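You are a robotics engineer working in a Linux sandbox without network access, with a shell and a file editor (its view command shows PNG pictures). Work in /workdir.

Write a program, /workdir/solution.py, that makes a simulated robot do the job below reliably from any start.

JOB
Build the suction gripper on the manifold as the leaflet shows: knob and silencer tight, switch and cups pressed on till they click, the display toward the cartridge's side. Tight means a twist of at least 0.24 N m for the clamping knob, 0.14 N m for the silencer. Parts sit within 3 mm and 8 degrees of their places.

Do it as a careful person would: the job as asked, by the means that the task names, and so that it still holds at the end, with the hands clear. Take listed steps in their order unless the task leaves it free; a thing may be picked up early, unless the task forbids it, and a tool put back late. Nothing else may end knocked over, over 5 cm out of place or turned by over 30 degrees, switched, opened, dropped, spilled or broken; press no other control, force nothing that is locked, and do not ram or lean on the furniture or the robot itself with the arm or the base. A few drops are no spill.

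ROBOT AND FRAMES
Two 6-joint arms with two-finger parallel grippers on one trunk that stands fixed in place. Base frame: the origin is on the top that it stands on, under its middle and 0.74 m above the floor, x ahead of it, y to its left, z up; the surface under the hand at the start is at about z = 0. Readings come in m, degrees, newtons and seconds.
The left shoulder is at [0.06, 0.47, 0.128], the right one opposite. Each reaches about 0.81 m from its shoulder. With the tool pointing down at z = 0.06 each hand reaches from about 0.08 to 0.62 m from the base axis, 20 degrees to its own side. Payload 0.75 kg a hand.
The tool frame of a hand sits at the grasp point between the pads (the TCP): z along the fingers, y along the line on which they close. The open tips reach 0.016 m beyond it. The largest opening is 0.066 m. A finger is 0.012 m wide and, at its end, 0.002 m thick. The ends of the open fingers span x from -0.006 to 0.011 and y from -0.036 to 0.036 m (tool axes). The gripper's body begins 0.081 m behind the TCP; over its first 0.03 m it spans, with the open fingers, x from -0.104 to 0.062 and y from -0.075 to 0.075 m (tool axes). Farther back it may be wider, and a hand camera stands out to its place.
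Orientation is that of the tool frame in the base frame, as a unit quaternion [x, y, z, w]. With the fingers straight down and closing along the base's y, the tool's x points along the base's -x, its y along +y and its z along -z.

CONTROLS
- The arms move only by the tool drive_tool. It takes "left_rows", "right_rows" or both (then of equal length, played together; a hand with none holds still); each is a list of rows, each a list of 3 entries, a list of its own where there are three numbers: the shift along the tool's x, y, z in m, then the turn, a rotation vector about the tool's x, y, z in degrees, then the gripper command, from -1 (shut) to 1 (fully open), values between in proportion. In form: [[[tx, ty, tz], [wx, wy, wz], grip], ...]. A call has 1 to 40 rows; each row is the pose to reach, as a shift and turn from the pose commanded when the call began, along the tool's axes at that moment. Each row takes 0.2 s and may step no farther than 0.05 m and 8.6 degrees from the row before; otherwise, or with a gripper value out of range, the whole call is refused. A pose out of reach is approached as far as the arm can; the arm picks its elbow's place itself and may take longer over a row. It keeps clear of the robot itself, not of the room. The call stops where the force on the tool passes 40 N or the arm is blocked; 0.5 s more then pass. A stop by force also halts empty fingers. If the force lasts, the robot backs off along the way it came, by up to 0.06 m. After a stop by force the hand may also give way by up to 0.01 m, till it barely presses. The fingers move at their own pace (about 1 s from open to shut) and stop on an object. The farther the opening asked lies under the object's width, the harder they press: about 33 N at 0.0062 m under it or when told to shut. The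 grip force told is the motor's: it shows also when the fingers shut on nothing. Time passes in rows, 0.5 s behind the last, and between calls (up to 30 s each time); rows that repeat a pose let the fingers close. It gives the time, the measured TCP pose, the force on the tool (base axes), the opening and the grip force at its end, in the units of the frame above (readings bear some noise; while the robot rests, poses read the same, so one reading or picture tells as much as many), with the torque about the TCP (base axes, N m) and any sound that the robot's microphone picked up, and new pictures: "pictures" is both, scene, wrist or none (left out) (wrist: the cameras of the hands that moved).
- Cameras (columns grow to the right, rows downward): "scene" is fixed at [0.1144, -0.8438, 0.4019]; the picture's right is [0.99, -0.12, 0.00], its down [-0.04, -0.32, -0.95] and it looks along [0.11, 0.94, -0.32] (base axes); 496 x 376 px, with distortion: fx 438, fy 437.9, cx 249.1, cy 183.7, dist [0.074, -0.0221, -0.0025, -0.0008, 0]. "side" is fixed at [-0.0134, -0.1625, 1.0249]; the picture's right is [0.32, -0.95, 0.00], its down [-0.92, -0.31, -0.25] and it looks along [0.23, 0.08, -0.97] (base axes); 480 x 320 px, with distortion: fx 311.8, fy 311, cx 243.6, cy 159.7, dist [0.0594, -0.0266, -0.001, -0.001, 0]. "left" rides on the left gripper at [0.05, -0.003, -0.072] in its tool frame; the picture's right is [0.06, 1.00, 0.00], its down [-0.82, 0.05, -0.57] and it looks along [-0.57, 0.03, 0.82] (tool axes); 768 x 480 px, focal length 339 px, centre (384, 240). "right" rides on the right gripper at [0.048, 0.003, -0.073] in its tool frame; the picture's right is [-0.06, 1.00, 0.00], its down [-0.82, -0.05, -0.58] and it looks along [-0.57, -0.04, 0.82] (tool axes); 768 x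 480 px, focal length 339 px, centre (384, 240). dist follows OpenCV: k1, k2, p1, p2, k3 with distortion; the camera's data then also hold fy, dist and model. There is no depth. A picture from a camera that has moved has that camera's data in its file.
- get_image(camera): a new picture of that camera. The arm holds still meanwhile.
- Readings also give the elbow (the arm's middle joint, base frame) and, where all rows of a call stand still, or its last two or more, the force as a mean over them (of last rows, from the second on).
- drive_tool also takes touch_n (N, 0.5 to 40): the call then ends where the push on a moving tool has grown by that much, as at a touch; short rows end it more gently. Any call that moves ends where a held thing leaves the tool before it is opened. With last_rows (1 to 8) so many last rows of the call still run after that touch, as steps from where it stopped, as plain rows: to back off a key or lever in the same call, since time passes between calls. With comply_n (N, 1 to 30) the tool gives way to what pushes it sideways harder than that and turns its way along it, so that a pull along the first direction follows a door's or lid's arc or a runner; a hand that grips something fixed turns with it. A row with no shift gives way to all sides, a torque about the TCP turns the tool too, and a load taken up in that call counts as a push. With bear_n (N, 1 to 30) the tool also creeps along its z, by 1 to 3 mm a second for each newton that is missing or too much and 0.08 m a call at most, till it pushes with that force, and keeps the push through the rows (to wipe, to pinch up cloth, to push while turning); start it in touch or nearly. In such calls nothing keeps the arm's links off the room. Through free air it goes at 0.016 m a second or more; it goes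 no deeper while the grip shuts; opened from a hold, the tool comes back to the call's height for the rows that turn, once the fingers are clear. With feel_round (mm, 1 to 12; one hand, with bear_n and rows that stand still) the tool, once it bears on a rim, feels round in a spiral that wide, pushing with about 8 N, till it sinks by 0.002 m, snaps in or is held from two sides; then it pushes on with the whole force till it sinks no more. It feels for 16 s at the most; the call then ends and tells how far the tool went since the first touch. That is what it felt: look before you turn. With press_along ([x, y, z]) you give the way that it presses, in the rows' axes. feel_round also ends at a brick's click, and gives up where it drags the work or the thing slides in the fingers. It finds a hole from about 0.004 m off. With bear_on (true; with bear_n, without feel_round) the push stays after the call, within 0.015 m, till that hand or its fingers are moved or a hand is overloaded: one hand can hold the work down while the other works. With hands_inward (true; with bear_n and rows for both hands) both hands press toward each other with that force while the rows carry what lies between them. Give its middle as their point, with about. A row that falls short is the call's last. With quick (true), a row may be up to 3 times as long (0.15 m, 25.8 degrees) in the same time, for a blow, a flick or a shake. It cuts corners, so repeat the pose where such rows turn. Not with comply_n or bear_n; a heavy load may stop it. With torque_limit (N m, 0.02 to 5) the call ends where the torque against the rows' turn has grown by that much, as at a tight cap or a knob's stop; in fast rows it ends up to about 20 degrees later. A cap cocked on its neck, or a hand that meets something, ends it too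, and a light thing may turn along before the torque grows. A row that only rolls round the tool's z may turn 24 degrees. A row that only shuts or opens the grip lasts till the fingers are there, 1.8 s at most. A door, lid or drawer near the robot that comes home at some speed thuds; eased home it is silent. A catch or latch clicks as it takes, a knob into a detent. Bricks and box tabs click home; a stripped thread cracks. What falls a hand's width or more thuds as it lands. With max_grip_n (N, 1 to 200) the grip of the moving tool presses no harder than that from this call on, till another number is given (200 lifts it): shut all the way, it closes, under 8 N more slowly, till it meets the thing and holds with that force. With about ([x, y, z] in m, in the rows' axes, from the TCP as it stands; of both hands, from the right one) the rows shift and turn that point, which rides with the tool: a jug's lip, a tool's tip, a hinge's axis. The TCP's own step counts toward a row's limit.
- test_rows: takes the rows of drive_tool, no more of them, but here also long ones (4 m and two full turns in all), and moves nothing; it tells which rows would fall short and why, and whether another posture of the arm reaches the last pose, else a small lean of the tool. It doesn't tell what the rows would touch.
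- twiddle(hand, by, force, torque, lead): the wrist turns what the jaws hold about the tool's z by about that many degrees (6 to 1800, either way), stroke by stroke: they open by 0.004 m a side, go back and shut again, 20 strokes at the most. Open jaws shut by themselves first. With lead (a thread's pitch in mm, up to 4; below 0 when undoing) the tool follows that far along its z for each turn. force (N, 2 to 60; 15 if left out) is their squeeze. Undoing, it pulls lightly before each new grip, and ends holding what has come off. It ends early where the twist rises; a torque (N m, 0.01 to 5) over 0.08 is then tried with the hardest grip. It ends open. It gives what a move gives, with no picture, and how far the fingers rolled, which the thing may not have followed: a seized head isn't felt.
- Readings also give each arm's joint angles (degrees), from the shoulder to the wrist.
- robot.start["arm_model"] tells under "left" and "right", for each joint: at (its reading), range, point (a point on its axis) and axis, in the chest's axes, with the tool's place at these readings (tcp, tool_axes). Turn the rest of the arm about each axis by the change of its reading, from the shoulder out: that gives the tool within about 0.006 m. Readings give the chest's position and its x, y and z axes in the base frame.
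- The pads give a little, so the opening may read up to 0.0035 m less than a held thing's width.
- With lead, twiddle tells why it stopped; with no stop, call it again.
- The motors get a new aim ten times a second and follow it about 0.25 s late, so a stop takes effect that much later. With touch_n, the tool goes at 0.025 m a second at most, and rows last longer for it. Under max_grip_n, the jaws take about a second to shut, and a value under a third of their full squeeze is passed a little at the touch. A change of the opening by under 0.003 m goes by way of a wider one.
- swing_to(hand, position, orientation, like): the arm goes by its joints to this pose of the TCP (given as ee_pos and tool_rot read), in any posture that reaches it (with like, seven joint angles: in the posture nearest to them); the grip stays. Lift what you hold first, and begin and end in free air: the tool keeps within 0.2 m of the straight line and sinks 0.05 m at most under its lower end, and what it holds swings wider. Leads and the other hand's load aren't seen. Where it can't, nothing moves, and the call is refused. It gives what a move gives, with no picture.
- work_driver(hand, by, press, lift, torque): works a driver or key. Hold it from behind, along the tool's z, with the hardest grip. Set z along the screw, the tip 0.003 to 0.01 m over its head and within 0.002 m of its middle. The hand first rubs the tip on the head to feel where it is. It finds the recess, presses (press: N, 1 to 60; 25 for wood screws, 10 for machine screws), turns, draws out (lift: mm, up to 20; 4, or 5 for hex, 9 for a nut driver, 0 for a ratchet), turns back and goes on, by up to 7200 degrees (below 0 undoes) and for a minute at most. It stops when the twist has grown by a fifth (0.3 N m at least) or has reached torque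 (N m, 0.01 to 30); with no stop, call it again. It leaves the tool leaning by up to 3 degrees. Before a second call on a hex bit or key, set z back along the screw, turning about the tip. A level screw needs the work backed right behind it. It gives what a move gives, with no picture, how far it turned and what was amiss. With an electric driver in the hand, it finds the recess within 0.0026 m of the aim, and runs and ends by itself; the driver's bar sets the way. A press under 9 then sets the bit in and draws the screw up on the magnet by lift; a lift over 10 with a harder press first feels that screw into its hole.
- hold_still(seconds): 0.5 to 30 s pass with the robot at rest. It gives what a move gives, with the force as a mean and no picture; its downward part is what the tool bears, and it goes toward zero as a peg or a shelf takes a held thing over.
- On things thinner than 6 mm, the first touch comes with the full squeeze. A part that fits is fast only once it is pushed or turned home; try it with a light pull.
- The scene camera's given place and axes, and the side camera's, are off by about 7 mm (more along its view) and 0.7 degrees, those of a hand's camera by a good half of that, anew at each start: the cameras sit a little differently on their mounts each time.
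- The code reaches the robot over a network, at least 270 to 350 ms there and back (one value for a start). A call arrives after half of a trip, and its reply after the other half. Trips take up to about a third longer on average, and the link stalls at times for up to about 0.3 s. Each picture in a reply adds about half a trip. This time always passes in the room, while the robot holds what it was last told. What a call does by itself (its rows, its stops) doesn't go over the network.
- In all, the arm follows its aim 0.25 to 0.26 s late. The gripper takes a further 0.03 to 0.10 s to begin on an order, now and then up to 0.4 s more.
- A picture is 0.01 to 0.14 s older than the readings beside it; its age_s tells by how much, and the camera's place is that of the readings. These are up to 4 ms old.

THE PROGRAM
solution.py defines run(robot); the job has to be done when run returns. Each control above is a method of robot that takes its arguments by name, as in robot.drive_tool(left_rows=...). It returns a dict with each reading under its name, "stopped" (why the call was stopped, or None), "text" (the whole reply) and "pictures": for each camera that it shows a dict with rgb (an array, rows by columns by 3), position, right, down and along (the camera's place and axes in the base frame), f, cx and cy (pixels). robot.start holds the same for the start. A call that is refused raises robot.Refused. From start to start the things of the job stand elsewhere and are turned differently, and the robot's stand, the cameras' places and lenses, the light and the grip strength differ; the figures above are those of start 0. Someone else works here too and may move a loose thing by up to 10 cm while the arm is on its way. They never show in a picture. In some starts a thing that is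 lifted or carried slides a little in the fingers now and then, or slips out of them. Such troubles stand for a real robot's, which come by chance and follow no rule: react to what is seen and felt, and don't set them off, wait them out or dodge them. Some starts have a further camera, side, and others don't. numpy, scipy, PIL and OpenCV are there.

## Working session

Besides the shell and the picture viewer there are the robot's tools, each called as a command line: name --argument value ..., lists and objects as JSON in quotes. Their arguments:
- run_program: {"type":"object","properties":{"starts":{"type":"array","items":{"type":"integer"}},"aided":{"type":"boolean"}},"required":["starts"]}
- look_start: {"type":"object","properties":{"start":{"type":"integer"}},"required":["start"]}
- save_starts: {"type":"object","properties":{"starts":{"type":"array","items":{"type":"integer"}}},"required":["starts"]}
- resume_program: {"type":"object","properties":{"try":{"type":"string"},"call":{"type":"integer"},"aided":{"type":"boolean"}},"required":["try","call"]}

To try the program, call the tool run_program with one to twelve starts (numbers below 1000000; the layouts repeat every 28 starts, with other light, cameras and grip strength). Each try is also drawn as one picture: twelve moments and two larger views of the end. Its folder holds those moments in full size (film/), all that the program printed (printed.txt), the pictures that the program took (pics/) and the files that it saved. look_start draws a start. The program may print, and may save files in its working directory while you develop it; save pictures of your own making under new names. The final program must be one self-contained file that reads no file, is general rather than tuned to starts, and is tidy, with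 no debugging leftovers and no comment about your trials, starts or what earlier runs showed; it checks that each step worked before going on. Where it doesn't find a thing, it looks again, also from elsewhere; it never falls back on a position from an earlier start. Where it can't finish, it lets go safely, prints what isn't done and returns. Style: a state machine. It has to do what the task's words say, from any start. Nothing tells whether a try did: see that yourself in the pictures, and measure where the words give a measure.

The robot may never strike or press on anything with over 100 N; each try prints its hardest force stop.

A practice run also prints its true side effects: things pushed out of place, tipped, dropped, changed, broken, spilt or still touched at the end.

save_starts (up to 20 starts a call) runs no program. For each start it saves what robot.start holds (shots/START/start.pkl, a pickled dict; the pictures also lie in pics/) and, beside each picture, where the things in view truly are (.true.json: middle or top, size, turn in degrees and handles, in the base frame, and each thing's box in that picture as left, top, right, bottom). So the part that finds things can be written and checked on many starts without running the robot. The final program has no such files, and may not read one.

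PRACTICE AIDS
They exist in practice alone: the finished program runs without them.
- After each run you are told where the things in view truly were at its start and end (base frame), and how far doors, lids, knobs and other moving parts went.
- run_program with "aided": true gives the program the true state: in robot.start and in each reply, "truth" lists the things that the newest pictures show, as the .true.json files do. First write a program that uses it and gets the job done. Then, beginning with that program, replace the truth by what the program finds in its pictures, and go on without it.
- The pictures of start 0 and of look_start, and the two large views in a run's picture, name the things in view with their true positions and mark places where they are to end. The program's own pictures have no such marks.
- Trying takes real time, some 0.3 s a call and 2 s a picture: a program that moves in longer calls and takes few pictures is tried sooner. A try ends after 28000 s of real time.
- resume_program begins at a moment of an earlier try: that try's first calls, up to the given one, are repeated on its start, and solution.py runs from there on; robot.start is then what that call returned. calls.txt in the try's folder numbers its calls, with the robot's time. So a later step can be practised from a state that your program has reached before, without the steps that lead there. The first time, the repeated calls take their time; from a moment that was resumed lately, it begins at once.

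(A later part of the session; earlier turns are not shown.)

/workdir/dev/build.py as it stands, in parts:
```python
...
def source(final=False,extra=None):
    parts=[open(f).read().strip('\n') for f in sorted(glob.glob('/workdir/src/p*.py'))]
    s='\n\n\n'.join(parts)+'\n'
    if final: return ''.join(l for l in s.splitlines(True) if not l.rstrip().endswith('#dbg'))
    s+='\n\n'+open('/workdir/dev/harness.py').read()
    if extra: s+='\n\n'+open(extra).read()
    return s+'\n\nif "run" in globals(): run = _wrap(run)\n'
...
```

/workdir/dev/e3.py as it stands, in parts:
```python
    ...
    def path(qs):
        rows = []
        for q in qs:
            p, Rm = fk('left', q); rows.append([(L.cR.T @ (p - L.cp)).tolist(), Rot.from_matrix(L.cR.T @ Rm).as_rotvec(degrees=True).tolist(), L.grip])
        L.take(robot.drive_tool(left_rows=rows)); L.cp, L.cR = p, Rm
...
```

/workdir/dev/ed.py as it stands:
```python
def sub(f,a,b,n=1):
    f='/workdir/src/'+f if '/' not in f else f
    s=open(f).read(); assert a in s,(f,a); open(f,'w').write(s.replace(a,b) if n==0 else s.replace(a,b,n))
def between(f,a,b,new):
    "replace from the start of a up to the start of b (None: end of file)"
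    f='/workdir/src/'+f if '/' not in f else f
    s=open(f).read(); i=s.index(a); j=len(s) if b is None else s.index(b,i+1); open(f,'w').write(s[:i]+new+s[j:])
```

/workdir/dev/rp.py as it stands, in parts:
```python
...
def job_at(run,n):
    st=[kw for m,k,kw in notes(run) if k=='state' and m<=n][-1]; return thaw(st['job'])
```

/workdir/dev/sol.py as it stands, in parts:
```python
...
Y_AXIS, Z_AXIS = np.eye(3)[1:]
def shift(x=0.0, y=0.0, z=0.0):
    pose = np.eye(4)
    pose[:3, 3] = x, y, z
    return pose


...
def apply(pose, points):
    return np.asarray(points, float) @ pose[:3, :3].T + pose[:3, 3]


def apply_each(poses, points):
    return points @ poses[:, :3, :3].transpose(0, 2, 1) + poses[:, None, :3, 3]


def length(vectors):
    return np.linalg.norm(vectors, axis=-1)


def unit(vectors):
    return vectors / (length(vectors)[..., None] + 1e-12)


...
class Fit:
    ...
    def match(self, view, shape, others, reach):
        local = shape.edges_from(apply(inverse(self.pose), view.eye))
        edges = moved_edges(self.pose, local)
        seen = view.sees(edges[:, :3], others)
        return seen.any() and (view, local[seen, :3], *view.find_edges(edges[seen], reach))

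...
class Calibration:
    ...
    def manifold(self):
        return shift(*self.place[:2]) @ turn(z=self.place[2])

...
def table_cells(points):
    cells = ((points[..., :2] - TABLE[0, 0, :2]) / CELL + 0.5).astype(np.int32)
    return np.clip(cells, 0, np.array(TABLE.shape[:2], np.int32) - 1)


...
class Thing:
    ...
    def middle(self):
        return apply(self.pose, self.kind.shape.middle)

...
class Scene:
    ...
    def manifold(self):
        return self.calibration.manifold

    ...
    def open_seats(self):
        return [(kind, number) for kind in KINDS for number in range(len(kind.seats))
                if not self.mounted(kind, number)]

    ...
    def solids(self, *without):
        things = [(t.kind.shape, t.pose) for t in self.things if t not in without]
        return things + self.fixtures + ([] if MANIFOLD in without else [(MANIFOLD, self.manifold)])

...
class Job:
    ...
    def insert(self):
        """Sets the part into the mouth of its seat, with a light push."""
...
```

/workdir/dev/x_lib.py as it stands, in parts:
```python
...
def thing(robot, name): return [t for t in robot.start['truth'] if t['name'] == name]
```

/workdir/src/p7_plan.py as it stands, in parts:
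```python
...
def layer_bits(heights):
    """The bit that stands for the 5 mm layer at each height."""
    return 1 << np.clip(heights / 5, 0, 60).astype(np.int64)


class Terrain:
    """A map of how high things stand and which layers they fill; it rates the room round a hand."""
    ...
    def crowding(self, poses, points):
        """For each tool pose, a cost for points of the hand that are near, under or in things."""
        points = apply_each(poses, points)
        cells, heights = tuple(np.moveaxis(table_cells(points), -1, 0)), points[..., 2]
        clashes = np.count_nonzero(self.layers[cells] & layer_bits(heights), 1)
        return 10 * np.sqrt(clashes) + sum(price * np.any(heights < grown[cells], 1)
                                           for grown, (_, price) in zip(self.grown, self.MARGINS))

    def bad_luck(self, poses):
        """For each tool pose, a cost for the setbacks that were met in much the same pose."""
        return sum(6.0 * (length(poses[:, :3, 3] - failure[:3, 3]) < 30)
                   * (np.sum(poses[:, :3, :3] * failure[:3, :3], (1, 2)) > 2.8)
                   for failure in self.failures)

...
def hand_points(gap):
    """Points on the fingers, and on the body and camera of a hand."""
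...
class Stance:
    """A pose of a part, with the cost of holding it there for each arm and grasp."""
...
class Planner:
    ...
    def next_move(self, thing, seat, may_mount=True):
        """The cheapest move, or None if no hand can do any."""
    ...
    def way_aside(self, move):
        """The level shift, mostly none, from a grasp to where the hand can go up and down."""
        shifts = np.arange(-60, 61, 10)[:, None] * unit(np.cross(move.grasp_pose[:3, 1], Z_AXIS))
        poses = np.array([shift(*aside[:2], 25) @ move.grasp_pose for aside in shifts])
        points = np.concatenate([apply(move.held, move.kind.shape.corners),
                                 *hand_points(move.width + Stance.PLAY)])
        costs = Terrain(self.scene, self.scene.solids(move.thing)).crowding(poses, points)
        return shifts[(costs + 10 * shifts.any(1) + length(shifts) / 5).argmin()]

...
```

```bash
cd /workdir && cat > /tmp/e.py <<'EOF'
import sys; sys.path.insert(0,'/workdir/dev')
from ed import *
between('p7_plan.py','''        """For each tool pose, a cost for points of the hand''','    def bad_luck','''        """For each tool pose, a cost for points near or under things; infinite in tall ones."""
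        points = apply_each(poses, points)
        cells, heights = tuple(np.moveaxis(table_cells(points), -1, 0)), points[..., 2]
        costs = sum(price * np.any(heights < grown[cells], 1)
                    for grown, (_, price) in zip(self.grown, self.MARGINS))
        clashes = np.count_nonzero((self.layers[cells] & layer_bits(heights)) * (heights > 30), 1)
        return np.where(clashes > 2, np.inf, costs + 10 * clashes)

''')
sub('p7_plan.py','''        shifts = np.arange(-60, 61, 10)[:, None] * unit(''','''        shifts = np.r_[0, -60:61:10][:, None] * unit(''')
EOF
python3 /tmp/e.py; python3 dev/build.py >/dev/null; cd dev; cat > t68.py <<'EOF'
from rp import *
import re
for f in sorted(glob.glob('/workdir/runs/0[234]*/dbg.txt')):
    run=f.split('/')[-2]
    if int(run[:3]) not in (25,30,33,34,35,36,37,41): continue
    seen=set()
    for l in open(f):
        m=re.match(r'\[(\d+) .*PLAN (.*?) (left|right) .*cost (\S+) \[(.*?)\] from \[(.*?)\]',l)
        if m and max(map(float,m.group(5).split()[2:]))>35 and m.group(2) not in seen:
            n=int(m.group(1)); seen.add(m.group(2))
            try:
                job=job_at(run,n); m0=job.move; mv=job.planner.next_move(m0.thing,job.scene.open_seats()[0][1] if job.scene.open_seats()[0][0] is m0.kind else 0)
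                print(run,n,m0.kind.name,m0.thing.middle.round(),'old',np.round(m0.info,1),'new',mv and (np.round(mv.info,1),bool(mv.by_ends),job.planner.way_aside(mv).round()),flush=True)
            except Exception as e: print(run,n,'ERR',repr(e))
EOF
timeout 500 python3 t68.py
```

```text
025_start162 112 cartridge [325. -16.   9.] old [-67.5  46.   44.7   2.1] new (array([-75. , 190. ,   2.2,   2. ]), False, array([ 0.,  0., -0.]))
033_start199 167 cartridge [238. 283.   9.] old [-67.5  46.   44.8   1.9] new (array([-67.5,  46. ,  44.8,   1.9]), False, array([ 0.,  0., -0.]))
033_start201 141 cartridge [336. 306.  10.] old [-67.5  46.   45.1   1.9] new (array([-82.5,  41. ,   7.1,   6.4]), False, array([ 0.,  0., -0.]))
033_start218 114 cartridge [324. -15.   9.] old [-67.5  46.   44.8   2.1] new (array([ 75. , 205. ,   2.7,   1.6]), False, array([-0., -0.,  0.]))
033_start246 112 cartridge [324. -15.   9.] old [-67.5  45.   44.1   1.6] new (array([-75. , 190. ,   2.3,   2. ]), False, array([ 0.,  0., -0.]))
034_start227 170 cartridge [235. 284.   9.] old [-67.5  46.   44.9   1.9] new (array([-67.5,  46. ,  44.9,   1.9]), False, array([ 0.,  0., -0.]))
035_start56 513 switch [176. 360.  15.] old [127.5 125.   81.2   3.2] new (array([127.5, 125. ,  81.2,   3.2]), False, array([ 0.,  0., -0.]))
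035_start63 965 cup [  86. -361.   12.] old [-45.   56.   65.4   7.6] new (array([-45. ,  56. ,  65.4,   7.6]), False, array([-0.,  0.,  0.]))
035_start75 763 plunger [521.  43.   7.] old [112.5 118.   44.3   0.7] new (array([112.5, 118. ,  44.3,   0.7]), False, array([-27.,  42.,  -0.]))
036_start60 237 knob [ 43. -45.  17.] old [-37.5  57.   44.6   0.4] new (array([-37.5,  58. ,  45.8,   0.9]), False, array([20., -1., -0.]))
036_start65 729 plunger [380.  81.  76.] old [37.5 87.  45.8  1.6] new None
037_start57 950 plunger [242. -91.   7.] old [-97.5  34.   44.2   0.6] new (array([-97.5,  34. ,  44.2,   0.6]), False, array([ 9., 29., -0.]))
037_start58 1064 cup [262. 131.  14.] old [22.5 81.  45.1  0.5] new (array([  7.5, 285. ,  10.7,   6. ]), True, array([-20.,  -1.,   0.]))
037_start70 566 plunger [ 233. -190.    8.] old [-52.5  53.   46.5   9.7] new (array([-52.5,  53. ,  46.5,   9.7]), False, array([ 0., -0.,  0.]))
037_start70 1225 cup [545.  91.  13.] old [60.  96.  44.4  0. ] new (array([  0. , 231. ,  10.2,   6. ]), True, array([ 0., -0.,  0.]))
037_start71 825 plunger [295. 120.   8.] old [-52.5  53.   46.4   9.1] new (array([-97.5,  35. ,  46.5,   1.9]), False, array([-0., -0.,  0.]))
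041_start72 621 cup [ 574. -137.   12.] old [-97.5  33.   45.2   0.5] new (array([-97.5,  33. ,  45.2,   0.5]), False, array([ 0., -0.,  0.]))
041_start75 714 plunger [522.  43.   8.] old [112.5 118.   44.3   0.7] new (array([112.5, 118. ,  44.3,   0.7]), False, array([-27.,  42.,  -0.]))
041_start79 979 cup [ 166. -380.   16.] old [-7.5 70.  40.9  1.1] new (array([-7.5, 70. , 40.9,  1.1]), False, array([ 0.,  0., -0.]))
```

```bash
cd /workdir && grep -h ASIDE runs/041_*/dbg.txt; cat > /tmp/e.py <<'EOF'
import sys; sys.path.insert(0,'/workdir/dev')
from ed import *
between('p7_plan.py','    def way_aside','    def way_in','''    def way_aside(self, move):
        """The level shift, mostly none, from a grasp to where the hand can go up and down."""
        terrain, pose = Terrain(self.scene, self.scene.solids(move.thing)), move.grasp_pose
        points = np.r_[apply(move.held, move.kind.shape.corners),
                       hand_points(move.width + Stance.PLAY)[0]]
        way = unit(np.cross(pose[:3, 1], Z_AXIS))
        for far in sorted(range(-60, 61, 10), key=abs):
            lifted = shift(*way[:2] * far, 3 if far else 25) @ pose
            if terrain.crowding(lifted[None], points) < (3 if far else 40):
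                return way * far
        return np.zeros(3)

''')
EOF
python3 /tmp/e.py; python3 dev/build.py >/dev/null; cd dev; timeout 500 python3 t68.py | cut -c1-170; python3 - <<'EOF'
from rp import *
import re
job=job_at('041_start75',781); print(job.planner.next_move(job.move.thing,3))
for l in open('/workdir/runs/036_start67/dbg.txt'):
    if 'PLAN cup' in l:
        n=int(re.match(r'\[(\d+)',l).group(1)); job=job_at('036_start67',n); t=job.move.thing
        if length(t.middle-job.scene.manifold[:3,3])<110 and n>500:
            m=job.planner.next_move(t,job.scene.open_seats()[0][1]); print(n,t.middle,m and (m.info,m.by_ends,job.planner.way_aside(m)))
EOF
```

```text
[204 446s] ASIDE cross plate [18.99  6.27 -0.  ]
[715 1392s] ASIDE plunger [-27.27  41.91  -0.  ]
[783 1528s] ASIDE plunger [-0.2 50.   0. ]
[797 1554s] ASIDE plunger [ 0.41 50.   -0.  ]
[811 1577s] ASIDE plunger [ 0.25 50.   -0.  ]
[826 1606s] ASIDE plunger [  0.37 -40.    -0.  ]
[851 1646s] ASIDE plunger [  0.43 -40.    -0.  ]
[885 1694s] ASIDE plunger [-2.37 59.95 -0.  ]
[191 439s] ASIDE cartridge [-9.94 -1.12  0.  ]
[845 1741s] ASIDE cup [ 15.   -25.98  -0.  ]
025_start162 112 cartridge [325. -16.   9.] old [-67.5  46.   44.7   2.1] new (array([-75. , 190. ,   2.2,   2. ]), False, array([ 0.,  0., -0.]))
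033_start199 167 cartridge [238. 283.   9.] old [-67.5  46.   44.8   1.9] new (array([-67.5,  46. ,  44.8,   1.9]), False, array([ 0.,  0., -0.]))
033_start201 141 cartridge [336. 306.  10.] old [-67.5  46.   45.1   1.9] new (array([-82.5,  41. ,   7.1,   6.4]), False, array([ 0.,  0., -0.]))
033_start218 114 cartridge [324. -15.   9.] old [-67.5  46.   44.8   2.1] new (array([ 75. , 205. ,   2.7,   1.6]), False, array([-0., -0.,  0.]))
033_start246 112 cartridge [324. -15.   9.] old [-67.5  45.   44.1   1.6] new (array([-75. , 190. ,   2.3,   2. ]), False, array([ 0.,  0., -0.]))
034_start227 170 cartridge [235. 284.   9.] old [-67.5  46.   44.9   1.9] new (array([-67.5,  46. ,  44.9,   1.9]), False, array([ 0.,  0., -0.]))
035_start56 513 switch [176. 360.  15.] old [127.5 125.   81.2   3.2] new (array([127.5, 125. ,  81.2,   3.2]), False, array([ 0.,  0., -0.]))
035_start63 965 cup [  86. -361.   12.] old [-45.   56.   65.4   7.6] new (array([-45. ,  56. ,  65.4,   7.6]), False, array([-0.,  0.,  0.]))
035_start75 763 plunger [521.  43.   7.] old [112.5 118.   44.3   0.7] new (array([112.5, 118. ,  44.3,   0.7]), False, array([ 0., -0.,  0.]))
036_start60 237 knob [ 43. -45.  17.] old [-37.5  57.   44.6   0.4] new (array([-37.5,  58. ,  45.8,   0.9]), False, array([20., -1., -0.]))
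036_start65 729 plunger [380.  81.  76.] old [37.5 87.  45.8  1.6] new None
037_start57 950 plunger [242. -91.   7.] old [-97.5  34.   44.2   0.6] new (array([-97.5,  34. ,  44.2,   0.6]), False, array([12., 38., -0.]))
037_start58 1064 cup [262. 131.  14.] old [22.5 81.  45.1  0.5] new (array([  7.5, 285. ,  10.7,   6. ]), True, array([-20.,  -1.,   0.]))
037_start70 566 plunger [ 233. -190.    8.] old [-52.5  53.   46.5   9.7] new (array([-52.5,  53. ,  46.5,   9.7]), False, array([ 0., -0.,  0.]))
037_start70 1225 cup [545.  91.  13.] old [60.  96.  44.4  0. ] new (array([  0. , 231. ,  10.2,   6. ]), True, array([ 0., -0.,  0.]))
037_start71 825 plunger [295. 120.   8.] old [-52.5  53.   46.4   9.1] new (array([-97.5,  35. ,  46.5,   1.9]), False, array([-0., -0.,  0.]))
041_start72 621 cup [ 574. -137.   12.] old [-97.5  33.   45.2   0.5] new (array([-97.5,  33. ,  45.2,   0.5]), False, array([0., 0., 0.]))
041_start75 714 plunger [522.  43.   8.] old [112.5 118.   44.3   0.7] new (array([112.5, 118. ,  44.3,   0.7]), False, array([ 0., -0.,  0.]))
041_start79 979 cup [ 166. -380.   16.] old [-7.5 70.  40.9  1.1] new (array([-7.5, 70. , 40.9,  1.1]), False, array([ 0.,  0., -0.]))
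None
873 [309.27   4.85  13.63] ((np.float64(22.5), np.int64(82), np.float64(5.7194700498951665), np.float64(0.9096713662667391)), np.False_, array([-16.05, -11.93,   0.  ]))
989 [300.51   1.62  13.45] ((np.float64(15.0), np.int64(78), np.float64(0.15676618353727742), np.float64(0.11574471452014955)), np.False_, array([-9.66, -2.59,  0.  ]))
```

```bash
cd /workdir && python3 dev/build.py final && awk 'length>100' solution.py; grep -n -i -E "dbg|say\(|note\(|truth|TRUE_|pickle|open\(|checkpoint|report\(|start [0-9]|run [0-9]" solution.py; python3 -m pyflakes solution.py 2>&1 | head; head -16 solution.py; cp solution.py snap/final042.py; cp -r src snap/src042
```

```text
2029 lines
python3.13: No module named pyflakes
"""Builds the suction gripper on its manifold, in the order of the leaflet.

The hand cameras survey the table. Pictures of the manifold and of the fingers calibrate
both arms. A state machine then takes each part through: look, plan, pick, carry, mount,
check. Lengths are in mm, angles in degrees, and poses are 4 x 4 matrices.
"""
import functools
import itertools

import cv2
import numpy as np
from scipy.spatial import ConvexHull
from scipy.spatial.transform import Rotation


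# ---------------------------------------------------------------- geometry
```

run_program --starts '[280,281,282,283,284,285,286,287,288,289,290,291]'

```text
start 280: the program ran to its end; ended at 1377 s after 703 calls; force stops 0; side effects: none; picture: runs/042_start280/film.png
truly, at the start (base frame, m): ejector cartridge middle [0.282, 0.19, 0.01], turned 74.0 degrees; cross plate middle [0.368, 0.269, 0.006], turned -20.0 degrees; spring plunger middle [0.187, -0.094, 0.025], turned -108.0 degrees; spring plunger middle [0.241, -0.284, 0.025], turned 174.0 degrees; spring plunger middle [0.38, -0.308, 0.025], turned -121.0 degrees; spring plunger middle [0.11, -0.068, 0.025], turned 43.0 degrees; clamping knob middle [0.192, -0.329, 0.014], turned -107.0 degrees; silencer middle [0.325, 0.131, 0.033], turned 67.0 degrees; vacuum switch middle [0.174, 0.36, 0.014], turned -7.0 degrees; suction cup middle [0.401, 0.004, 0.013], turned -135.0 degrees; suction cup middle [0.1, 0.083, 0.013], turned 19.0 degrees; suction cup middle [0.247, -0.109, 0.013], turned -89.0 degrees; suction cup middle [0.417, -0.096, 0.013], turned -95.0 degrees; leaflet middle [0.585, 0.034, 0.133], turned -90.0 degrees; plunger holder middle [0.29, -0.24, 0.008], turned -90.0 degrees; fittings holder middle [0.192, 0.24, 0.012], turned -102.0 degrees
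truly, at the end (base frame, m): ejector cartridge middle [0.31, 0.0, 0.039], turned 90.0 degrees; cross plate middle [0.33, 0.001, 0.064], turned -45.0 degrees; spring plunger middle [0.378, 0.049, 0.082], turned -79.0 degrees; spring plunger middle [0.282, -0.048, 0.082], turned 159.0 degrees; spring plunger middle [0.378, -0.048, 0.082], turned -121.0 degrees; spring plunger middle [0.282, 0.049, 0.082], turned 12.0 degrees; clamping knob middle [0.33, 0.0, 0.084], turned 91.0 degrees; silencer middle [0.33, -0.053, 0.083], turned 22.0 degrees; vacuum switch middle [0.33, 0.053, 0.071], turned -91.0 degrees; suction cup middle [0.378, 0.049, 0.112], turned 150.0 degrees; suction cup middle [0.282, 0.049, 0.112], turned 35.0 degrees; suction cup middle [0.378, -0.048, 0.112], turned -119.0 degrees; suction cup middle [0.282, -0.048, 0.112], turned -140.0 degrees; plunger holder middle [0.29, -0.24, 0.008], turned -90.0 degrees; fittings holder middle [0.192, 0.24, 0.012], turned -102.0 degrees

start 281: the program ran to its end; ended at 1478 s after 789 calls; force stops 0; side effects: none; picture: runs/042_start281/film.png
truly, at the start (base frame, m): ejector cartridge middle [0.122, 0.206, 0.01], turned 25.0 degrees; cross plate middle [0.4, 0.314, 0.006], turned 94.0 degrees; spring plunger middle [0.254, -0.039, 0.025], turned -171.0 degrees; spring plunger middle [0.467, 0.181, 0.025], turned 133.0 degrees; spring plunger middle [0.455, 0.009, 0.025], turned 122.0 degrees; spring plunger middle [0.412, -0.037, 0.025], turned -85.0 degrees; clamping knob middle [0.161, -0.13, 0.014], turned -98.0 degrees; silencer middle [0.483, 0.057, 0.033], turned 71.0 degrees; vacuum switch middle [0.303, 0.07, 0.012], turned 21.0 degrees; suction cup middle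 [0.193, -0.301, 0.013], turned 148.0 degrees; suction cup middle [0.392, 0.139, 0.013], turned 148.0 degrees; suction cup middle [0.138, 0.074, 0.013], turned 74.0 degrees; suction cup middle [0.462, -0.128, 0.013], turned -5.0 degrees; plunger holder middle [0.34, -0.19, 0.008], turned -90.0 degrees; fittings holder middle [0.24, 0.285, 0.012], turned -90.0 degrees; leaflet middle [0.616, 0.05, 0.133], turned -89.0 degrees
truly, at the end (base frame, m): ejector cartridge middle [0.36, 0.05, 0.039], turned -90.0 degrees; cross plate middle [0.38, 0.05, 0.064], turned 44.0 degrees; spring plunger middle [0.427, 0.002, 0.082], turned 142.0 degrees; spring plunger middle [0.333, 0.099, 0.082], turned 117.0 degrees; spring plunger middle [0.428, 0.098, 0.082], turned 118.0 degrees; spring plunger middle [0.331, 0.002, 0.082], turned -129.0 degrees; clamping knob middle [0.38, 0.05, 0.084], turned -125.0 degrees; silencer middle [0.38, -0.003, 0.083], turned 87.0 degrees; vacuum switch middle [0.38, 0.103, 0.071], turned -90.0 degrees; suction cup middle [0.331, 0.002, 0.112], turned 149.0 degrees; suction cup middle [0.428, 0.098, 0.112], turned -168.0 degrees; suction cup middle [0.333, 0.099, 0.112], turned 89.0 degrees; suction cup middle [0.427, 0.002, 0.112], turned -5.0 degrees; fittings holder middle [0.24, 0.285, 0.012], turned -90.0 degrees; plunger holder middle [0.34, -0.19, 0.008], turned -90.0 degrees
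Setback: the cup has turned in the fingers.
Setback: the cup has turned in the fingers.

start 282: the program ran to its end; ended at 1356 s after 709 calls; force stops 0; side effects: none; picture: runs/042_start282/film.png
truly, at the start (base frame, m): ejector cartridge middle [0.246, 0.332, 0.017], turned 81.0 degrees; cross plate middle [0.46, 0.344, 0.006], turned 78.0 degrees; spring plunger middle [0.251, 0.086, 0.025], turned 67.0 degrees; spring plunger middle [0.144, 0.202, 0.025], turned -128.0 degrees; spring plunger middle [0.107, -0.303, 0.025], turned -46.0 degrees; spring plunger middle [0.424, -0.119, 0.025], turned -152.0 degrees; clamping knob middle [0.089, 0.101, 0.014], turned -176.0 degrees; silencer middle [0.282, 0.485, 0.033], turned -41.0 degrees; vacuum switch middle [0.114, 0.026, 0.022], turned -95.0 degrees; suction cup middle [0.422, 0.21, 0.013], turned -17.0 degrees; suction cup middle [0.245, -0.286, 0.013], turned -131.0 degrees; suction cup middle [0.193, 0.044, 0.013], turned 49.0 degrees; suction cup middle [0.221, -0.161, 0.013], turned -59.0 degrees; fittings holder middle [0.177, 0.325, 0.012], turned -77.0 degrees; plunger holder middle [0.29, -0.14, 0.008], turned -90.0 degrees
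truly, at the end (base frame, m): ejector cartridge middle [0.31, 0.1, 0.039], turned -90.0 degrees; cross plate middle [0.33, 0.1, 0.064], turned -45.0 degrees; spring plunger middle [0.378, 0.052, 0.082], turned 140.0 degrees; spring plunger middle [0.378, 0.148, 0.082], turned -86.0 degrees; spring plunger middle [0.282, 0.051, 0.082], turned 35.0 degrees; spring plunger middle [0.282, 0.148, 0.082], turned -122.0 degrees; clamping knob middle [0.33, 0.1, 0.084], turned 62.0 degrees; silencer middle [0.33, 0.047, 0.083], turned -99.0 degrees; vacuum switch middle [0.33, 0.153, 0.071], turned -90.0 degrees; suction cup middle [0.282, 0.051, 0.112], turned 28.0 degrees; suction cup middle [0.378, 0.052, 0.112], turned -132.0 degrees; suction cup middle [0.378, 0.148, 0.112], turned 79.0 degrees; suction cup middle [0.282, 0.148, 0.112], turned -45.0 degrees; fittings holder middle [0.177, 0.325, 0.012], turned -77.0 degrees; plunger holder middle [0.29, -0.14, 0.008], turned -90.0 degrees
Setback: the cross plate is not where it was.
Setback: the switch did not find its way in.
Setback: the switch did not find its way in.

start 283: the program ran to its end; ended at 1517 s after 865 calls; force stops 0; side effects: none; picture: runs/042_start283/film.png
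truly, at the start (base frame, m): ejector cartridge middle [0.237, 0.282, 0.01], turned 13.0 degrees; cross plate middle [0.454, 0.175, 0.006], turned 175.0 degrees; spring plunger middle [0.296, -0.139, 0.025], turned -16.0 degrees; spring plunger middle [0.522, 0.028, 0.025], turned -15.0 degrees; spring plunger middle [0.492, -0.045, 0.025], turned -35.0 degrees; spring plunger middle [0.478, -0.221, 0.025], turned 151.0 degrees; clamping knob middle [0.134, -0.051, 0.014], turned -114.0 degrees; silencer middle [0.416, 0.336, 0.033], turned 120.0 degrees; vacuum switch middle [0.221, 0.125, 0.022], turned -171.0 degrees; suction cup middle [0.17, -0.318, 0.013], turned -115.0 degrees; suction cup middle [0.365, 0.013, 0.013], turned 22.0 degrees; suction cup middle [0.463, -0.117, 0.013], turned 23.0 degrees; suction cup middle [0.31, -0.397, 0.013], turned -73.0 degrees; plunger holder middle [0.39, -0.24, 0.008], turned -90.0 degrees; fittings holder middle [0.297, 0.212, 0.012], turned -93.0 degrees; leaflet middle [0.698, -0.023, 0.133], turned -89.0 degrees
truly, at the end (base frame, m): ejector cartridge middle [0.409, 0.0, 0.039], turned -91.0 degrees; cross plate middle [0.43, 0.0, 0.064], turned 137.0 degrees; spring plunger middle [0.384, -0.05, 0.082], turned -44.0 degrees; spring plunger middle [0.38, 0.046, 0.082], turned -28.0 degrees; spring plunger middle [0.476, 0.05, 0.082], turned 87.0 degrees; spring plunger middle [0.48, -0.046, 0.082], turned 138.0 degrees; clamping knob middle [0.43, 0.0, 0.084], turned -68.0 degrees; silencer middle [0.43, -0.053, 0.083], turned 75.0 degrees; vacuum switch middle [0.43, 0.053, 0.071], turned -90.0 degrees; suction cup middle [0.384, -0.05, 0.112], turned -9.0 degrees; suction cup middle [0.476, 0.05, 0.112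], turned -21.0 degrees; suction cup middle [0.38, 0.046, 0.112], turned 26.0 degrees; suction cup middle [0.48, -0.046, 0.112], turned -41.0 degrees; plunger holder middle [0.39, -0.24, 0.008], turned -90.0 degrees; fittings holder middle [0.299, 0.21, 0.012], turned -94.0 degrees

start 284: the program ran to its end; ended at 1466 s after 747 calls; force stops 0; side effects: none; picture: runs/042_start284/film.png
truly, at the start (base frame, m): ejector cartridge middle [0.28, 0.152, 0.01], turned 102.0 degrees; cross plate middle [0.301, 0.327, 0.006], turned -87.0 degrees; spring plunger middle [0.163, -0.084, 0.025], turned 118.0 degrees; spring plunger middle [0.105, 0.086, 0.025], turned 12.0 degrees; spring plunger middle [0.053, -0.148, 0.025], turned 55.0 degrees; spring plunger middle [0.313, -0.347, 0.025], turned 112.0 degrees; clamping knob middle [0.022, -0.219, 0.014], turned 19.0 degrees; silencer middle [0.047, 0.143, 0.033], turned 18.0 degrees; vacuum switch middle [0.007, 0.283, 0.022], turned 94.0 degrees; suction cup middle [0.2, 0.14, 0.013], turned 132.0 degrees; suction cup middle [0.106, 0.144, 0.013], turned 162.0 degrees; suction cup middle [0.213, 0.022, 0.013], turned 83.0 degrees; suction cup middle [0.372, -0.154, 0.013], turned -92.0 degrees; plunger holder middle [0.24, -0.19, 0.008], turned -90.0 degrees; leaflet middle [0.556, 0.07, 0.133], turned -87.0 degrees; fittings holder middle [0.14, 0.285, 0.012], turned -90.0 degrees
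truly, at the end (base frame, m): ejector cartridge middle [0.26, 0.05, 0.039], turned -90.0 degrees; cross plate middle [0.28, 0.05, 0.064], turned -135.0 degrees; spring plunger middle [0.329, 0.097, 0.082], turned 145.0 degrees; spring plunger middle [0.232, 0.099, 0.082], turned 53.0 degrees; spring plunger middle [0.328, 0.001, 0.082], turned -5.0 degrees; spring plunger middle [0.232, 0.003, 0.082], turned 111.0 degrees; clamping knob middle [0.28, 0.05, 0.084], turned -27.0 degrees; silencer middle [0.28, -0.003, 0.083], turned 62.0 degrees; vacuum switch middle [0.28, 0.103, 0.071], turned -90.0 degrees; suction cup middle [0.329, 0.097, 0.112], turned 131.0 degrees; suction cup middle [0.232, 0.099, 0.112], turned 175.0 degrees; suction cup middle [0.232, 0.003, 0.112], turned 126.0 degrees; suction cup middle [0.328, 0.001, 0.112], turned -93.0 degrees; fittings holder middle [0.14, 0.285, 0.012], turned -90.0 degrees; plunger holder middle [0.24, -0.19, 0.008], turned -90.0 degrees
Setback: the cartridge jammed in its bore.
Setback: the cartridge jammed in its bore.
Setback: the cartridge jammed in its bore.

start 285: the program ran to its end; ended at 1509 s after 824 calls; force stops 0; side effects: none; picture: runs/042_start285/film.png
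truly, at the start (base frame, m): ejector cartridge middle [0.338, 0.304, 0.01], turned 152.0 degrees; cross plate middle [0.435, 0.274, 0.006], turned 100.0 degrees; spring plunger middle [0.094, -0.225, 0.025], turned -163.0 degrees; spring plunger middle [0.362, -0.007, 0.025], turned -27.0 degrees; spring plunger middle [0.472, -0.398, 0.025], turned 78.0 degrees; spring plunger middle [0.327, -0.171, 0.025], turned 93.0 degrees; clamping knob middle [0.254, 0.037, 0.014], turned -8.0 degrees; silencer middle [0.258, -0.022, 0.033], turned 38.0 degrees; vacuum switch middle [0.194, 0.126, 0.012], turned 81.0 degrees; suction cup middle [0.496, -0.295, 0.013], turned -158.0 degrees; suction cup middle [0.148, -0.011, 0.013], turned 171.0 degrees; suction cup middle [0.118, -0.287, 0.013], turned -29.0 degrees; suction cup middle [0.219, -0.263, 0.013], turned 76.0 degrees; plunger holder middle [0.39, -0.24, 0.008], turned -90.0 degrees; fittings holder middle [0.253, 0.246, 0.012], turned -101.0 degrees; leaflet middle [0.696, 0.068, 0.133], turned -87.0 degrees
truly, at the end (base frame, m): ejector cartridge middle [0.41, 0.0, 0.039], turned 90.0 degrees; cross plate middle [0.43, 0.0, 0.064], turned 47.0 degrees; spring plunger middle [0.48, -0.046, 0.082], turned 142.0 degrees; spring plunger middle [0.476, 0.05, 0.082], turned 65.0 degrees; spring plunger middle [0.38, 0.046, 0.082], turned 125.0 degrees; spring plunger middle [0.384, -0.05, 0.082], turned 81.0 degrees; clamping knob middle [0.43, 0.0, 0.084], turned -10.0 degrees; silencer middle [0.43, -0.053, 0.083], turned 8.0 degrees; vacuum switch middle [0.43, 0.053, 0.071], turned -90.0 degrees; suction cup middle [0.48, -0.046, 0.112], turned -125.0 degrees; suction cup middle [0.476, 0.05, 0.112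], turned -156.0 degrees; suction cup middle [0.384, -0.05, 0.112], turned -11.0 degrees; suction cup middle [0.38, 0.046, 0.112], turned 93.0 degrees; plunger holder middle [0.39, -0.24, 0.008], turned -90.0 degrees; fittings holder middle [0.253, 0.246, 0.012], turned -101.0 degrees

start 286: the program ran to its end; ended at 1462 s after 768 calls; force stops 0; side effects: none; picture: runs/042_start286/film.png
truly, at the start (base frame, m): ejector cartridge middle [0.307, 0.195, 0.01], turned -78.0 degrees; cross plate middle [0.374, 0.369, 0.006], turned 178.0 degrees; spring plunger middle [0.482, -0.007, 0.025], turned -9.0 degrees; spring plunger middle [0.385, 0.136, 0.025], turned 52.0 degrees; spring plunger middle [0.265, -0.029, 0.025], turned -102.0 degrees; spring plunger middle [0.164, -0.242, 0.025], turned 26.0 degrees; clamping knob middle [0.099, 0.074, 0.014], turned -50.0 degrees; silencer middle [0.43, 0.227, 0.033], turned -6.0 degrees; vacuum switch middle [0.274, 0.092, 0.022], turned 6.0 degrees; suction cup middle [0.171, -0.186, 0.013], turned -128.0 degrees; suction cup middle [0.499, -0.107, 0.013], turned 121.0 degrees; suction cup middle [0.453, -0.197, 0.013], turned -86.0 degrees; suction cup middle [0.273, -0.301, 0.013], turned 14.0 degrees; plunger holder middle [0.34, -0.19, 0.008], turned -90.0 degrees; fittings holder middle [0.231, 0.288, 0.012], turned -90.0 degrees; leaflet middle [0.651, 0.106, 0.133], turned -91.0 degrees
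truly, at the end (base frame, m): ejector cartridge middle [0.36, 0.05, 0.039], turned -90.0 degrees; cross plate middle [0.38, 0.05, 0.064], turned 135.0 degrees; spring plunger middle [0.332, 0.003, 0.082], turned -75.0 degrees; spring plunger middle [0.333, 0.099, 0.082], turned 95.0 degrees; spring plunger middle [0.429, 0.098, 0.082], turned -87.0 degrees; spring plunger middle [0.428, 0.002, 0.082], turned -19.0 degrees; clamping knob middle [0.38, 0.05, 0.084], turned -149.0 degrees; silencer middle [0.38, -0.003, 0.083], turned -176.0 degrees; vacuum switch middle [0.38, 0.103, 0.071], turned -91.0 degrees; suction cup middle [0.429, 0.098, 0.112], turned -99.0 degrees; suction cup middle [0.333, 0.099, 0.112], turned 135.0 degrees; suction cup middle [0.428, 0.002, 0.112], turned -71.0 degrees; suction cup middle [0.332, 0.003, 0.112], turned 29.0 degrees; fittings holder middle [0.231, 0.288, 0.012], turned -90.0 degrees; plunger holder middle [0.34, -0.19, 0.008], turned -90.0 degrees
Setback: the silencer has left its thread.

start 287: the program ran to its end; ended at 1384 s after 731 calls; force stops 0; side effects: none; picture: runs/042_start287/film.png
truly, at the start (base frame, m): ejector cartridge middle [0.1, 0.11, 0.01], turned 120.0 degrees; cross plate middle [0.378, 0.254, 0.006], turned -97.0 degrees; spring plunger middle [0.398, -0.032, 0.025], turned -45.0 degrees; spring plunger middle [0.392, -0.087, 0.025], turned 13.0 degrees; spring plunger middle [0.265, -0.003, 0.025], turned 150.0 degrees; spring plunger middle [0.357, -0.094, 0.025], turned 170.0 degrees; clamping knob middle [0.104, 0.189, 0.014], turned 89.0 degrees; silencer middle [0.254, -0.052, 0.033], turned -91.0 degrees; vacuum switch middle [0.306, 0.397, 0.022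], turned -59.0 degrees; suction cup middle [0.418, -0.161, 0.013], turned -25.0 degrees; suction cup middle [0.001, -0.222, 0.013], turned 11.0 degrees; suction cup middle [0.162, -0.156, 0.013], turned 147.0 degrees; suction cup middle [0.129, -0.264, 0.013], turned 167.0 degrees; plunger holder middle [0.29, -0.24, 0.008], turned -90.0 degrees; fittings holder middle [0.19, 0.235, 0.012], turned -90.0 degrees; leaflet middle [0.586, -0.08, 0.133], turned -92.0 degrees
truly, at the end (base frame, m): ejector cartridge middle [0.31, 0.0, 0.039], turned -90.0 degrees; cross plate middle [0.33, 0.0, 0.064], turned -136.0 degrees; spring plunger middle [0.377, -0.049, 0.082], turned -30.0 degrees; spring plunger middle [0.283, 0.049, 0.082], turned -48.0 degrees; spring plunger middle [0.379, 0.047, 0.082], turned -121.0 degrees; spring plunger middle [0.282, -0.047, 0.082], turned 125.0 degrees; clamping knob middle [0.33, 0.0, 0.084], turned 62.0 degrees; silencer middle [0.33, -0.053, 0.083], turned -77.0 degrees; vacuum switch middle [0.33, 0.053, 0.071], turned -90.0 degrees; suction cup middle [0.283, 0.049, 0.112], turned 4.0 degrees; suction cup middle [0.377, -0.049, 0.112], turned -50.0 degrees; suction cup middle [0.379, 0.047, 0.112], turned 162.0 degrees; suction cup middle [0.282, -0.047, 0.112], turned 121.0 degrees; plunger holder middle [0.29, -0.24, 0.008], turned -90.0 degrees; fittings holder middle [0.19, 0.235, 0.012], turned -90.0 degrees
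Setback: the switch did not find its way in.

start 288: the program ran to its end; ended at 1343 s after 715 calls; force stops 0; side effects: none; picture: runs/042_start288/film.png
truly, at the start (base frame, m): ejector cartridge middle [0.302, 0.102, 0.01], turned 129.0 degrees; cross plate middle [0.35, 0.186, 0.006], turned -1.0 degrees; spring plunger middle [0.138, 0.061, 0.025], turned -13.0 degrees; spring plunger middle [0.283, -0.108, 0.025], turned 8.0 degrees; spring plunger middle [0.167, -0.064, 0.025], turned 34.0 degrees; spring plunger middle [0.383, -0.151, 0.025], turned 30.0 degrees; clamping knob middle [0.213, 0.019, 0.014], turned -163.0 degrees; silencer middle [0.143, 0.117, 0.033], turned -32.0 degrees; vacuum switch middle [0.068, 0.102, 0.022], turned 160.0 degrees; suction cup middle [0.061, -0.146, 0.013], turned -95.0 degrees; suction cup middle [0.416, 0.053, 0.013], turned -58.0 degrees; suction cup middle [0.237, -0.049, 0.013], turned -160.0 degrees; suction cup middle [0.194, -0.265, 0.013], turned -33.0 degrees; plunger holder middle [0.29, -0.24, 0.008], turned -90.0 degrees; fittings holder middle [0.19, 0.235, 0.012], turned -90.0 degrees; leaflet middle [0.579, -0.109, 0.133], turned -84.0 degrees
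truly, at the end (base frame, m): ejector cartridge middle [0.31, 0.0, 0.039], turned -90.0 degrees; cross plate middle [0.33, 0.0, 0.064], turned -46.0 degrees; spring plunger middle [0.379, 0.048, 0.082], turned 15.0 degrees; spring plunger middle [0.377, -0.048, 0.082], turned -23.0 degrees; spring plunger middle [0.283, 0.049, 0.082], turned 7.0 degrees; spring plunger middle [0.281, -0.047, 0.082], turned 15.0 degrees; clamping knob middle [0.33, 0.0, 0.084], turned 169.0 degrees; silencer middle [0.33, -0.053, 0.083], turned -104.0 degrees; vacuum switch middle [0.33, 0.053, 0.071], turned -90.0 degrees; suction cup middle [0.281, -0.047, 0.112], turned -141.0 degrees; suction cup middle [0.379, 0.048, 0.112], turned -90.0 degrees; suction cup middle [0.283, 0.049, 0.112], turned -133.0 degrees; suction cup middle [0.377, -0.048, 0.112], turned -48.0 degrees; plunger holder middle [0.29, -0.24, 0.008], turned -90.0 degrees; fittings holder middle [0.19, 0.235, 0.012], turned -90.0 degrees; leaflet middle [0.579, -0.109, 0.133], turned -84.0 degrees

start 289: the program ran to its end; ended at 1359 s after 736 calls; force stops 0; side effects: none; picture: runs/042_start289/film.png
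truly, at the start (base frame, m): ejector cartridge middle [0.207, 0.14, 0.01], turned -138.0 degrees; cross plate middle [0.505, 0.32, 0.006], turned -167.0 degrees; spring plunger middle [0.325, 0.135, 0.025], turned 125.0 degrees; spring plunger middle [0.193, 0.027, 0.025], turned -78.0 degrees; spring plunger middle [0.364, -0.355, 0.025], turned 29.0 degrees; spring plunger middle [0.317, -0.065, 0.025], turned -101.0 degrees; clamping knob middle [0.275, 0.048, 0.014], turned 122.0 degrees; silencer middle [0.12, 0.276, 0.033], turned -134.0 degrees; vacuum switch middle [0.309, 0.357, 0.022], turned 145.0 degrees; suction cup middle [0.464, -0.027, 0.013], turned 95.0 degrees; suction cup middle [0.464, -0.15, 0.013], turned -152.0 degrees; suction cup middle [0.405, -0.133, 0.013], turned 77.0 degrees; suction cup middle [0.123, -0.201, 0.013], turned 46.0 degrees; plunger holder middle [0.34, -0.19, 0.008], turned -90.0 degrees; fittings holder middle [0.24, 0.285, 0.012], turned -90.0 degrees; leaflet middle [0.617, -0.007, 0.133], turned -94.0 degrees
truly, at the end (base frame, m): ejector cartridge middle [0.36, 0.05, 0.039], turned -90.0 degrees; cross plate middle [0.38, 0.05, 0.064], turned 135.0 degrees; spring plunger middle [0.429, 0.098, 0.082], turned 124.0 degrees; spring plunger middle [0.333, 0.098, 0.082], turned -52.0 degrees; spring plunger middle [0.428, 0.002, 0.082], turned 27.0 degrees; spring plunger middle [0.332, 0.002, 0.082], turned -123.0 degrees; clamping knob middle [0.38, 0.05, 0.084], turned 97.0 degrees; silencer middle [0.38, -0.003, 0.083], turned -120.0 degrees; vacuum switch middle [0.38, 0.103, 0.071], turned -90.0 degrees; suction cup middle [0.429, 0.098, 0.112], turned -152.0 degrees; suction cup middle [0.332, 0.002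, 0.112], turned 178.0 degrees; suction cup middle [0.333, 0.098, 0.112], turned 105.0 degrees; suction cup middle [0.428, 0.002, 0.112], turned 15.0 degrees; fittings holder middle [0.24, 0.285, 0.012], turned -90.0 degrees; plunger holder middle [0.34, -0.19, 0.008], turned -90.0 degrees

start 290: the program ran to its end; ended at 1517 s after 794 calls; force stops 0; side effects: none; picture: runs/042_start290/film.png
truly, at the start (base frame, m): ejector cartridge middle [0.239, 0.274, 0.01], turned -79.0 degrees; cross plate middle [0.315, 0.18, 0.006], turned -64.0 degrees; spring plunger middle [0.316, -0.266, 0.025], turned -87.0 degrees; spring plunger middle [0.336, -0.096, 0.025], turned 146.0 degrees; spring plunger middle [0.14, -0.045, 0.025], turned -50.0 degrees; spring plunger middle [0.3, 0.043, 0.025], turned -144.0 degrees; clamping knob middle [0.132, -0.211, 0.014], turned 82.0 degrees; silencer middle [-0.043, 0.205, 0.033], turned -45.0 degrees; vacuum switch middle [0.256, 0.071, 0.014], turned -14.0 degrees; suction cup middle [0.387, -0.163, 0.013], turned 145.0 degrees; suction cup middle [0.189, -0.05, 0.013], turned 176.0 degrees; suction cup middle [0.317, -0.412, 0.013], turned 90.0 degrees; suction cup middle [0.199, -0.133, 0.013], turned 108.0 degrees; plunger holder middle [0.24, -0.29, 0.008], turned -90.0 degrees; leaflet middle [0.545, -0.043, 0.133], turned -89.0 degrees; fittings holder middle [0.14, 0.185, 0.012], turned -90.0 degrees
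truly, at the end (base frame, m): ejector cartridge middle [0.26, -0.05, 0.039], turned -90.0 degrees; cross plate middle [0.28, -0.05, 0.064], turned -45.0 degrees; spring plunger middle [0.328, -0.002, 0.082], turned -73.0 degrees; spring plunger middle [0.328, -0.099, 0.082], turned 160.0 degrees; spring plunger middle [0.232, -0.002, 0.082], turned -51.0 degrees; spring plunger middle [0.232, -0.099, 0.082], turned -101.0 degrees; clamping knob middle [0.28, -0.05, 0.084], turned 55.0 degrees; silencer middle [0.28, -0.103, 0.083], turned -30.0 degrees; vacuum switch middle [0.28, 0.003, 0.071], turned -91.0 degrees; suction cup middle [0.232, -0.099, 0.112], turned 100.0 degrees; suction cup middle [0.328, -0.002, 0.112], turned 146.0 degrees; suction cup middle [0.328, -0.099, 0.112], turned 120.0 degrees; suction cup middle [0.232, -0.002, 0.112], turned 123.0 degrees; plunger holder middle [0.24, -0.29, 0.008], turned -90.0 degrees; fittings holder middle [0.14, 0.185, 0.012], turned -90.0 degrees
Setback: the switch is not where it was.

start 291: the program ran to its end; ended at 1700 s after 875 calls; force stops 0; side effects: none; picture: runs/042_start291/film.png
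truly, at the start (base frame, m): ejector cartridge middle [0.301, 0.135, 0.01], turned -76.0 degrees; cross plate middle [0.384, 0.251, 0.006], turned -3.0 degrees; spring plunger middle [0.229, -0.237, 0.025], turned 0.0 degrees; spring plunger middle [0.431, -0.085, 0.025], turned 88.0 degrees; spring plunger middle [0.31, -0.334, 0.025], turned 17.0 degrees; spring plunger middle [0.359, -0.065, 0.025], turned 80.0 degrees; clamping knob middle [0.412, -0.154, 0.014], turned -117.0 degrees; silencer middle [0.333, 0.389, 0.033], turned -7.0 degrees; vacuum switch middle [0.176, 0.07, 0.022], turned -73.0 degrees; suction cup middle [0.208, 0.01, 0.013], turned 167.0 degrees; suction cup middle [0.291, -0.004, 0.013], turned -165.0 degrees; suction cup middle [0.102, 0.022, 0.013], turned -120.0 degrees; suction cup middle [0.224, -0.154, 0.013], turned -175.0 degrees; plunger holder middle [0.34, -0.19, 0.008], turned -90.0 degrees; fittings holder middle [0.24, 0.285, 0.012], turned -90.0 degrees; leaflet middle [0.602, 0.146, 0.133], turned -96.0 degrees
truly, at the end (base frame, m): ejector cartridge middle [0.36, 0.05, 0.039], turned -90.0 degrees; cross plate middle [0.38, 0.05, 0.064], turned -47.0 degrees; spring plunger middle [0.331, 0.004, 0.082], turned -11.0 degrees; spring plunger middle [0.427, 0.0, 0.082], turned 56.0 degrees; spring plunger middle [0.334, 0.099, 0.082], turned 45.0 degrees; spring plunger middle [0.43, 0.097, 0.082], turned 47.0 degrees; clamping knob middle [0.38, 0.05, 0.084], turned 165.0 degrees; silencer middle [0.38, -0.003, 0.083], turned -51.0 degrees; vacuum switch middle [0.38, 0.103, 0.071], turned -90.0 degrees; suction cup middle [0.43, 0.097, 0.112], turned -165.0 degrees; suction cup middle [0.334, 0.099, 0.112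], turned 178.0 degrees; suction cup middle [0.331, 0.004, 0.112], turned -32.0 degrees; suction cup middle [0.427, 0.0, 0.112], turned 168.0 degrees; fittings holder middle [0.24, 0.285, 0.012], turned -90.0 degrees; plunger holder middle [0.34, -0.19, 0.008], turned -90.0 degrees; leaflet middle [0.602, 0.146, 0.133], turned -96.0 degrees
Setback: the knob did not get tight.
Setback: the switch did not find its way in.
Setback: stopped in row 9 (right hand): the held thing left the tool; the commanded pose is now the measured one.
```

```bash
cd /workdir; ls runs/042_start284 runs/042_start284/pics | head -20; ls runs/042_start284/pics | wc -l; sed -n 150,156p runs/042_start284/calls.txt | cut -c1-250; cat dev/ends.py | head -30
```

```text
runs/042_start284:
calls.txt
film
film.png
pics
printed.txt
solution.py

runs/042_start284/pics:
000_left.json
000_left.png
000_right.json
000_right.png
000_scene.json
000_scene.png
000_side.json
000_side.png
009_left.json
009_left.png
013_left.json
334
150 363.8 s drive_tool
151 366.2 s drive_tool
152 370.9 s drive_tool
153 372.0 s drive_tool
154 374.1 s drive_tool
155 375.2 s drive_tool
156 376.2 s drive_tool
import sys,glob,cv2,numpy as np
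T=[]
for d in sorted(glob.glob(f'/workdir/runs/{sys.argv[1]}_*')):
    f=sorted(glob.glob(d+'/pics/*.png'),key=lambda f:int(f.split('/')[-1].split('_')[0]))[-int(sys.argv[2]) if len(sys.argv)>2 else -2]
    im=cv2.imread(f)[0:240,234:534]; im=cv2.resize(im,None,fx=1.5,fy=1.5,interpolation=cv2.INTER_CUBIC)
    cv2.putText(im,d[-3:]+' '+f.split('/')[-1],(5,20),0,.6,(0,0,255),2); T.append(im)
while len(T)%4: T.append(T[0]*0)
cv2.imwrite(f'/workdir/v/ends{sys.argv[1]}.png',np.vstack([np.hstack(T[i:i+4]) for i in range(0,len(T),4)]))
```

View /workdir/runs/042_start291/film.png

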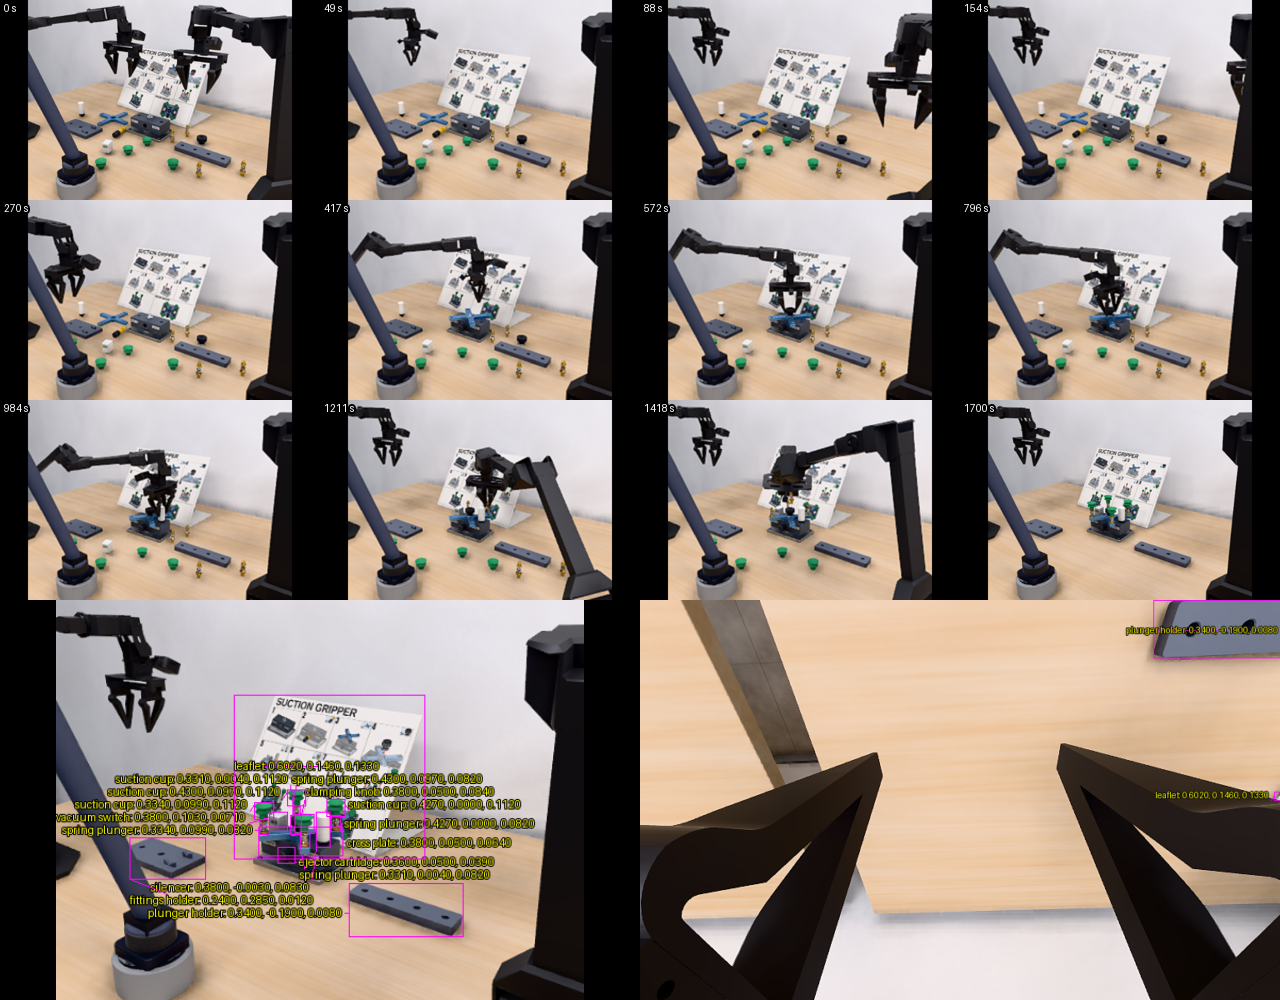

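```bash
cd /workdir && python3 dev/build.py
```

```text
2134 lines
```

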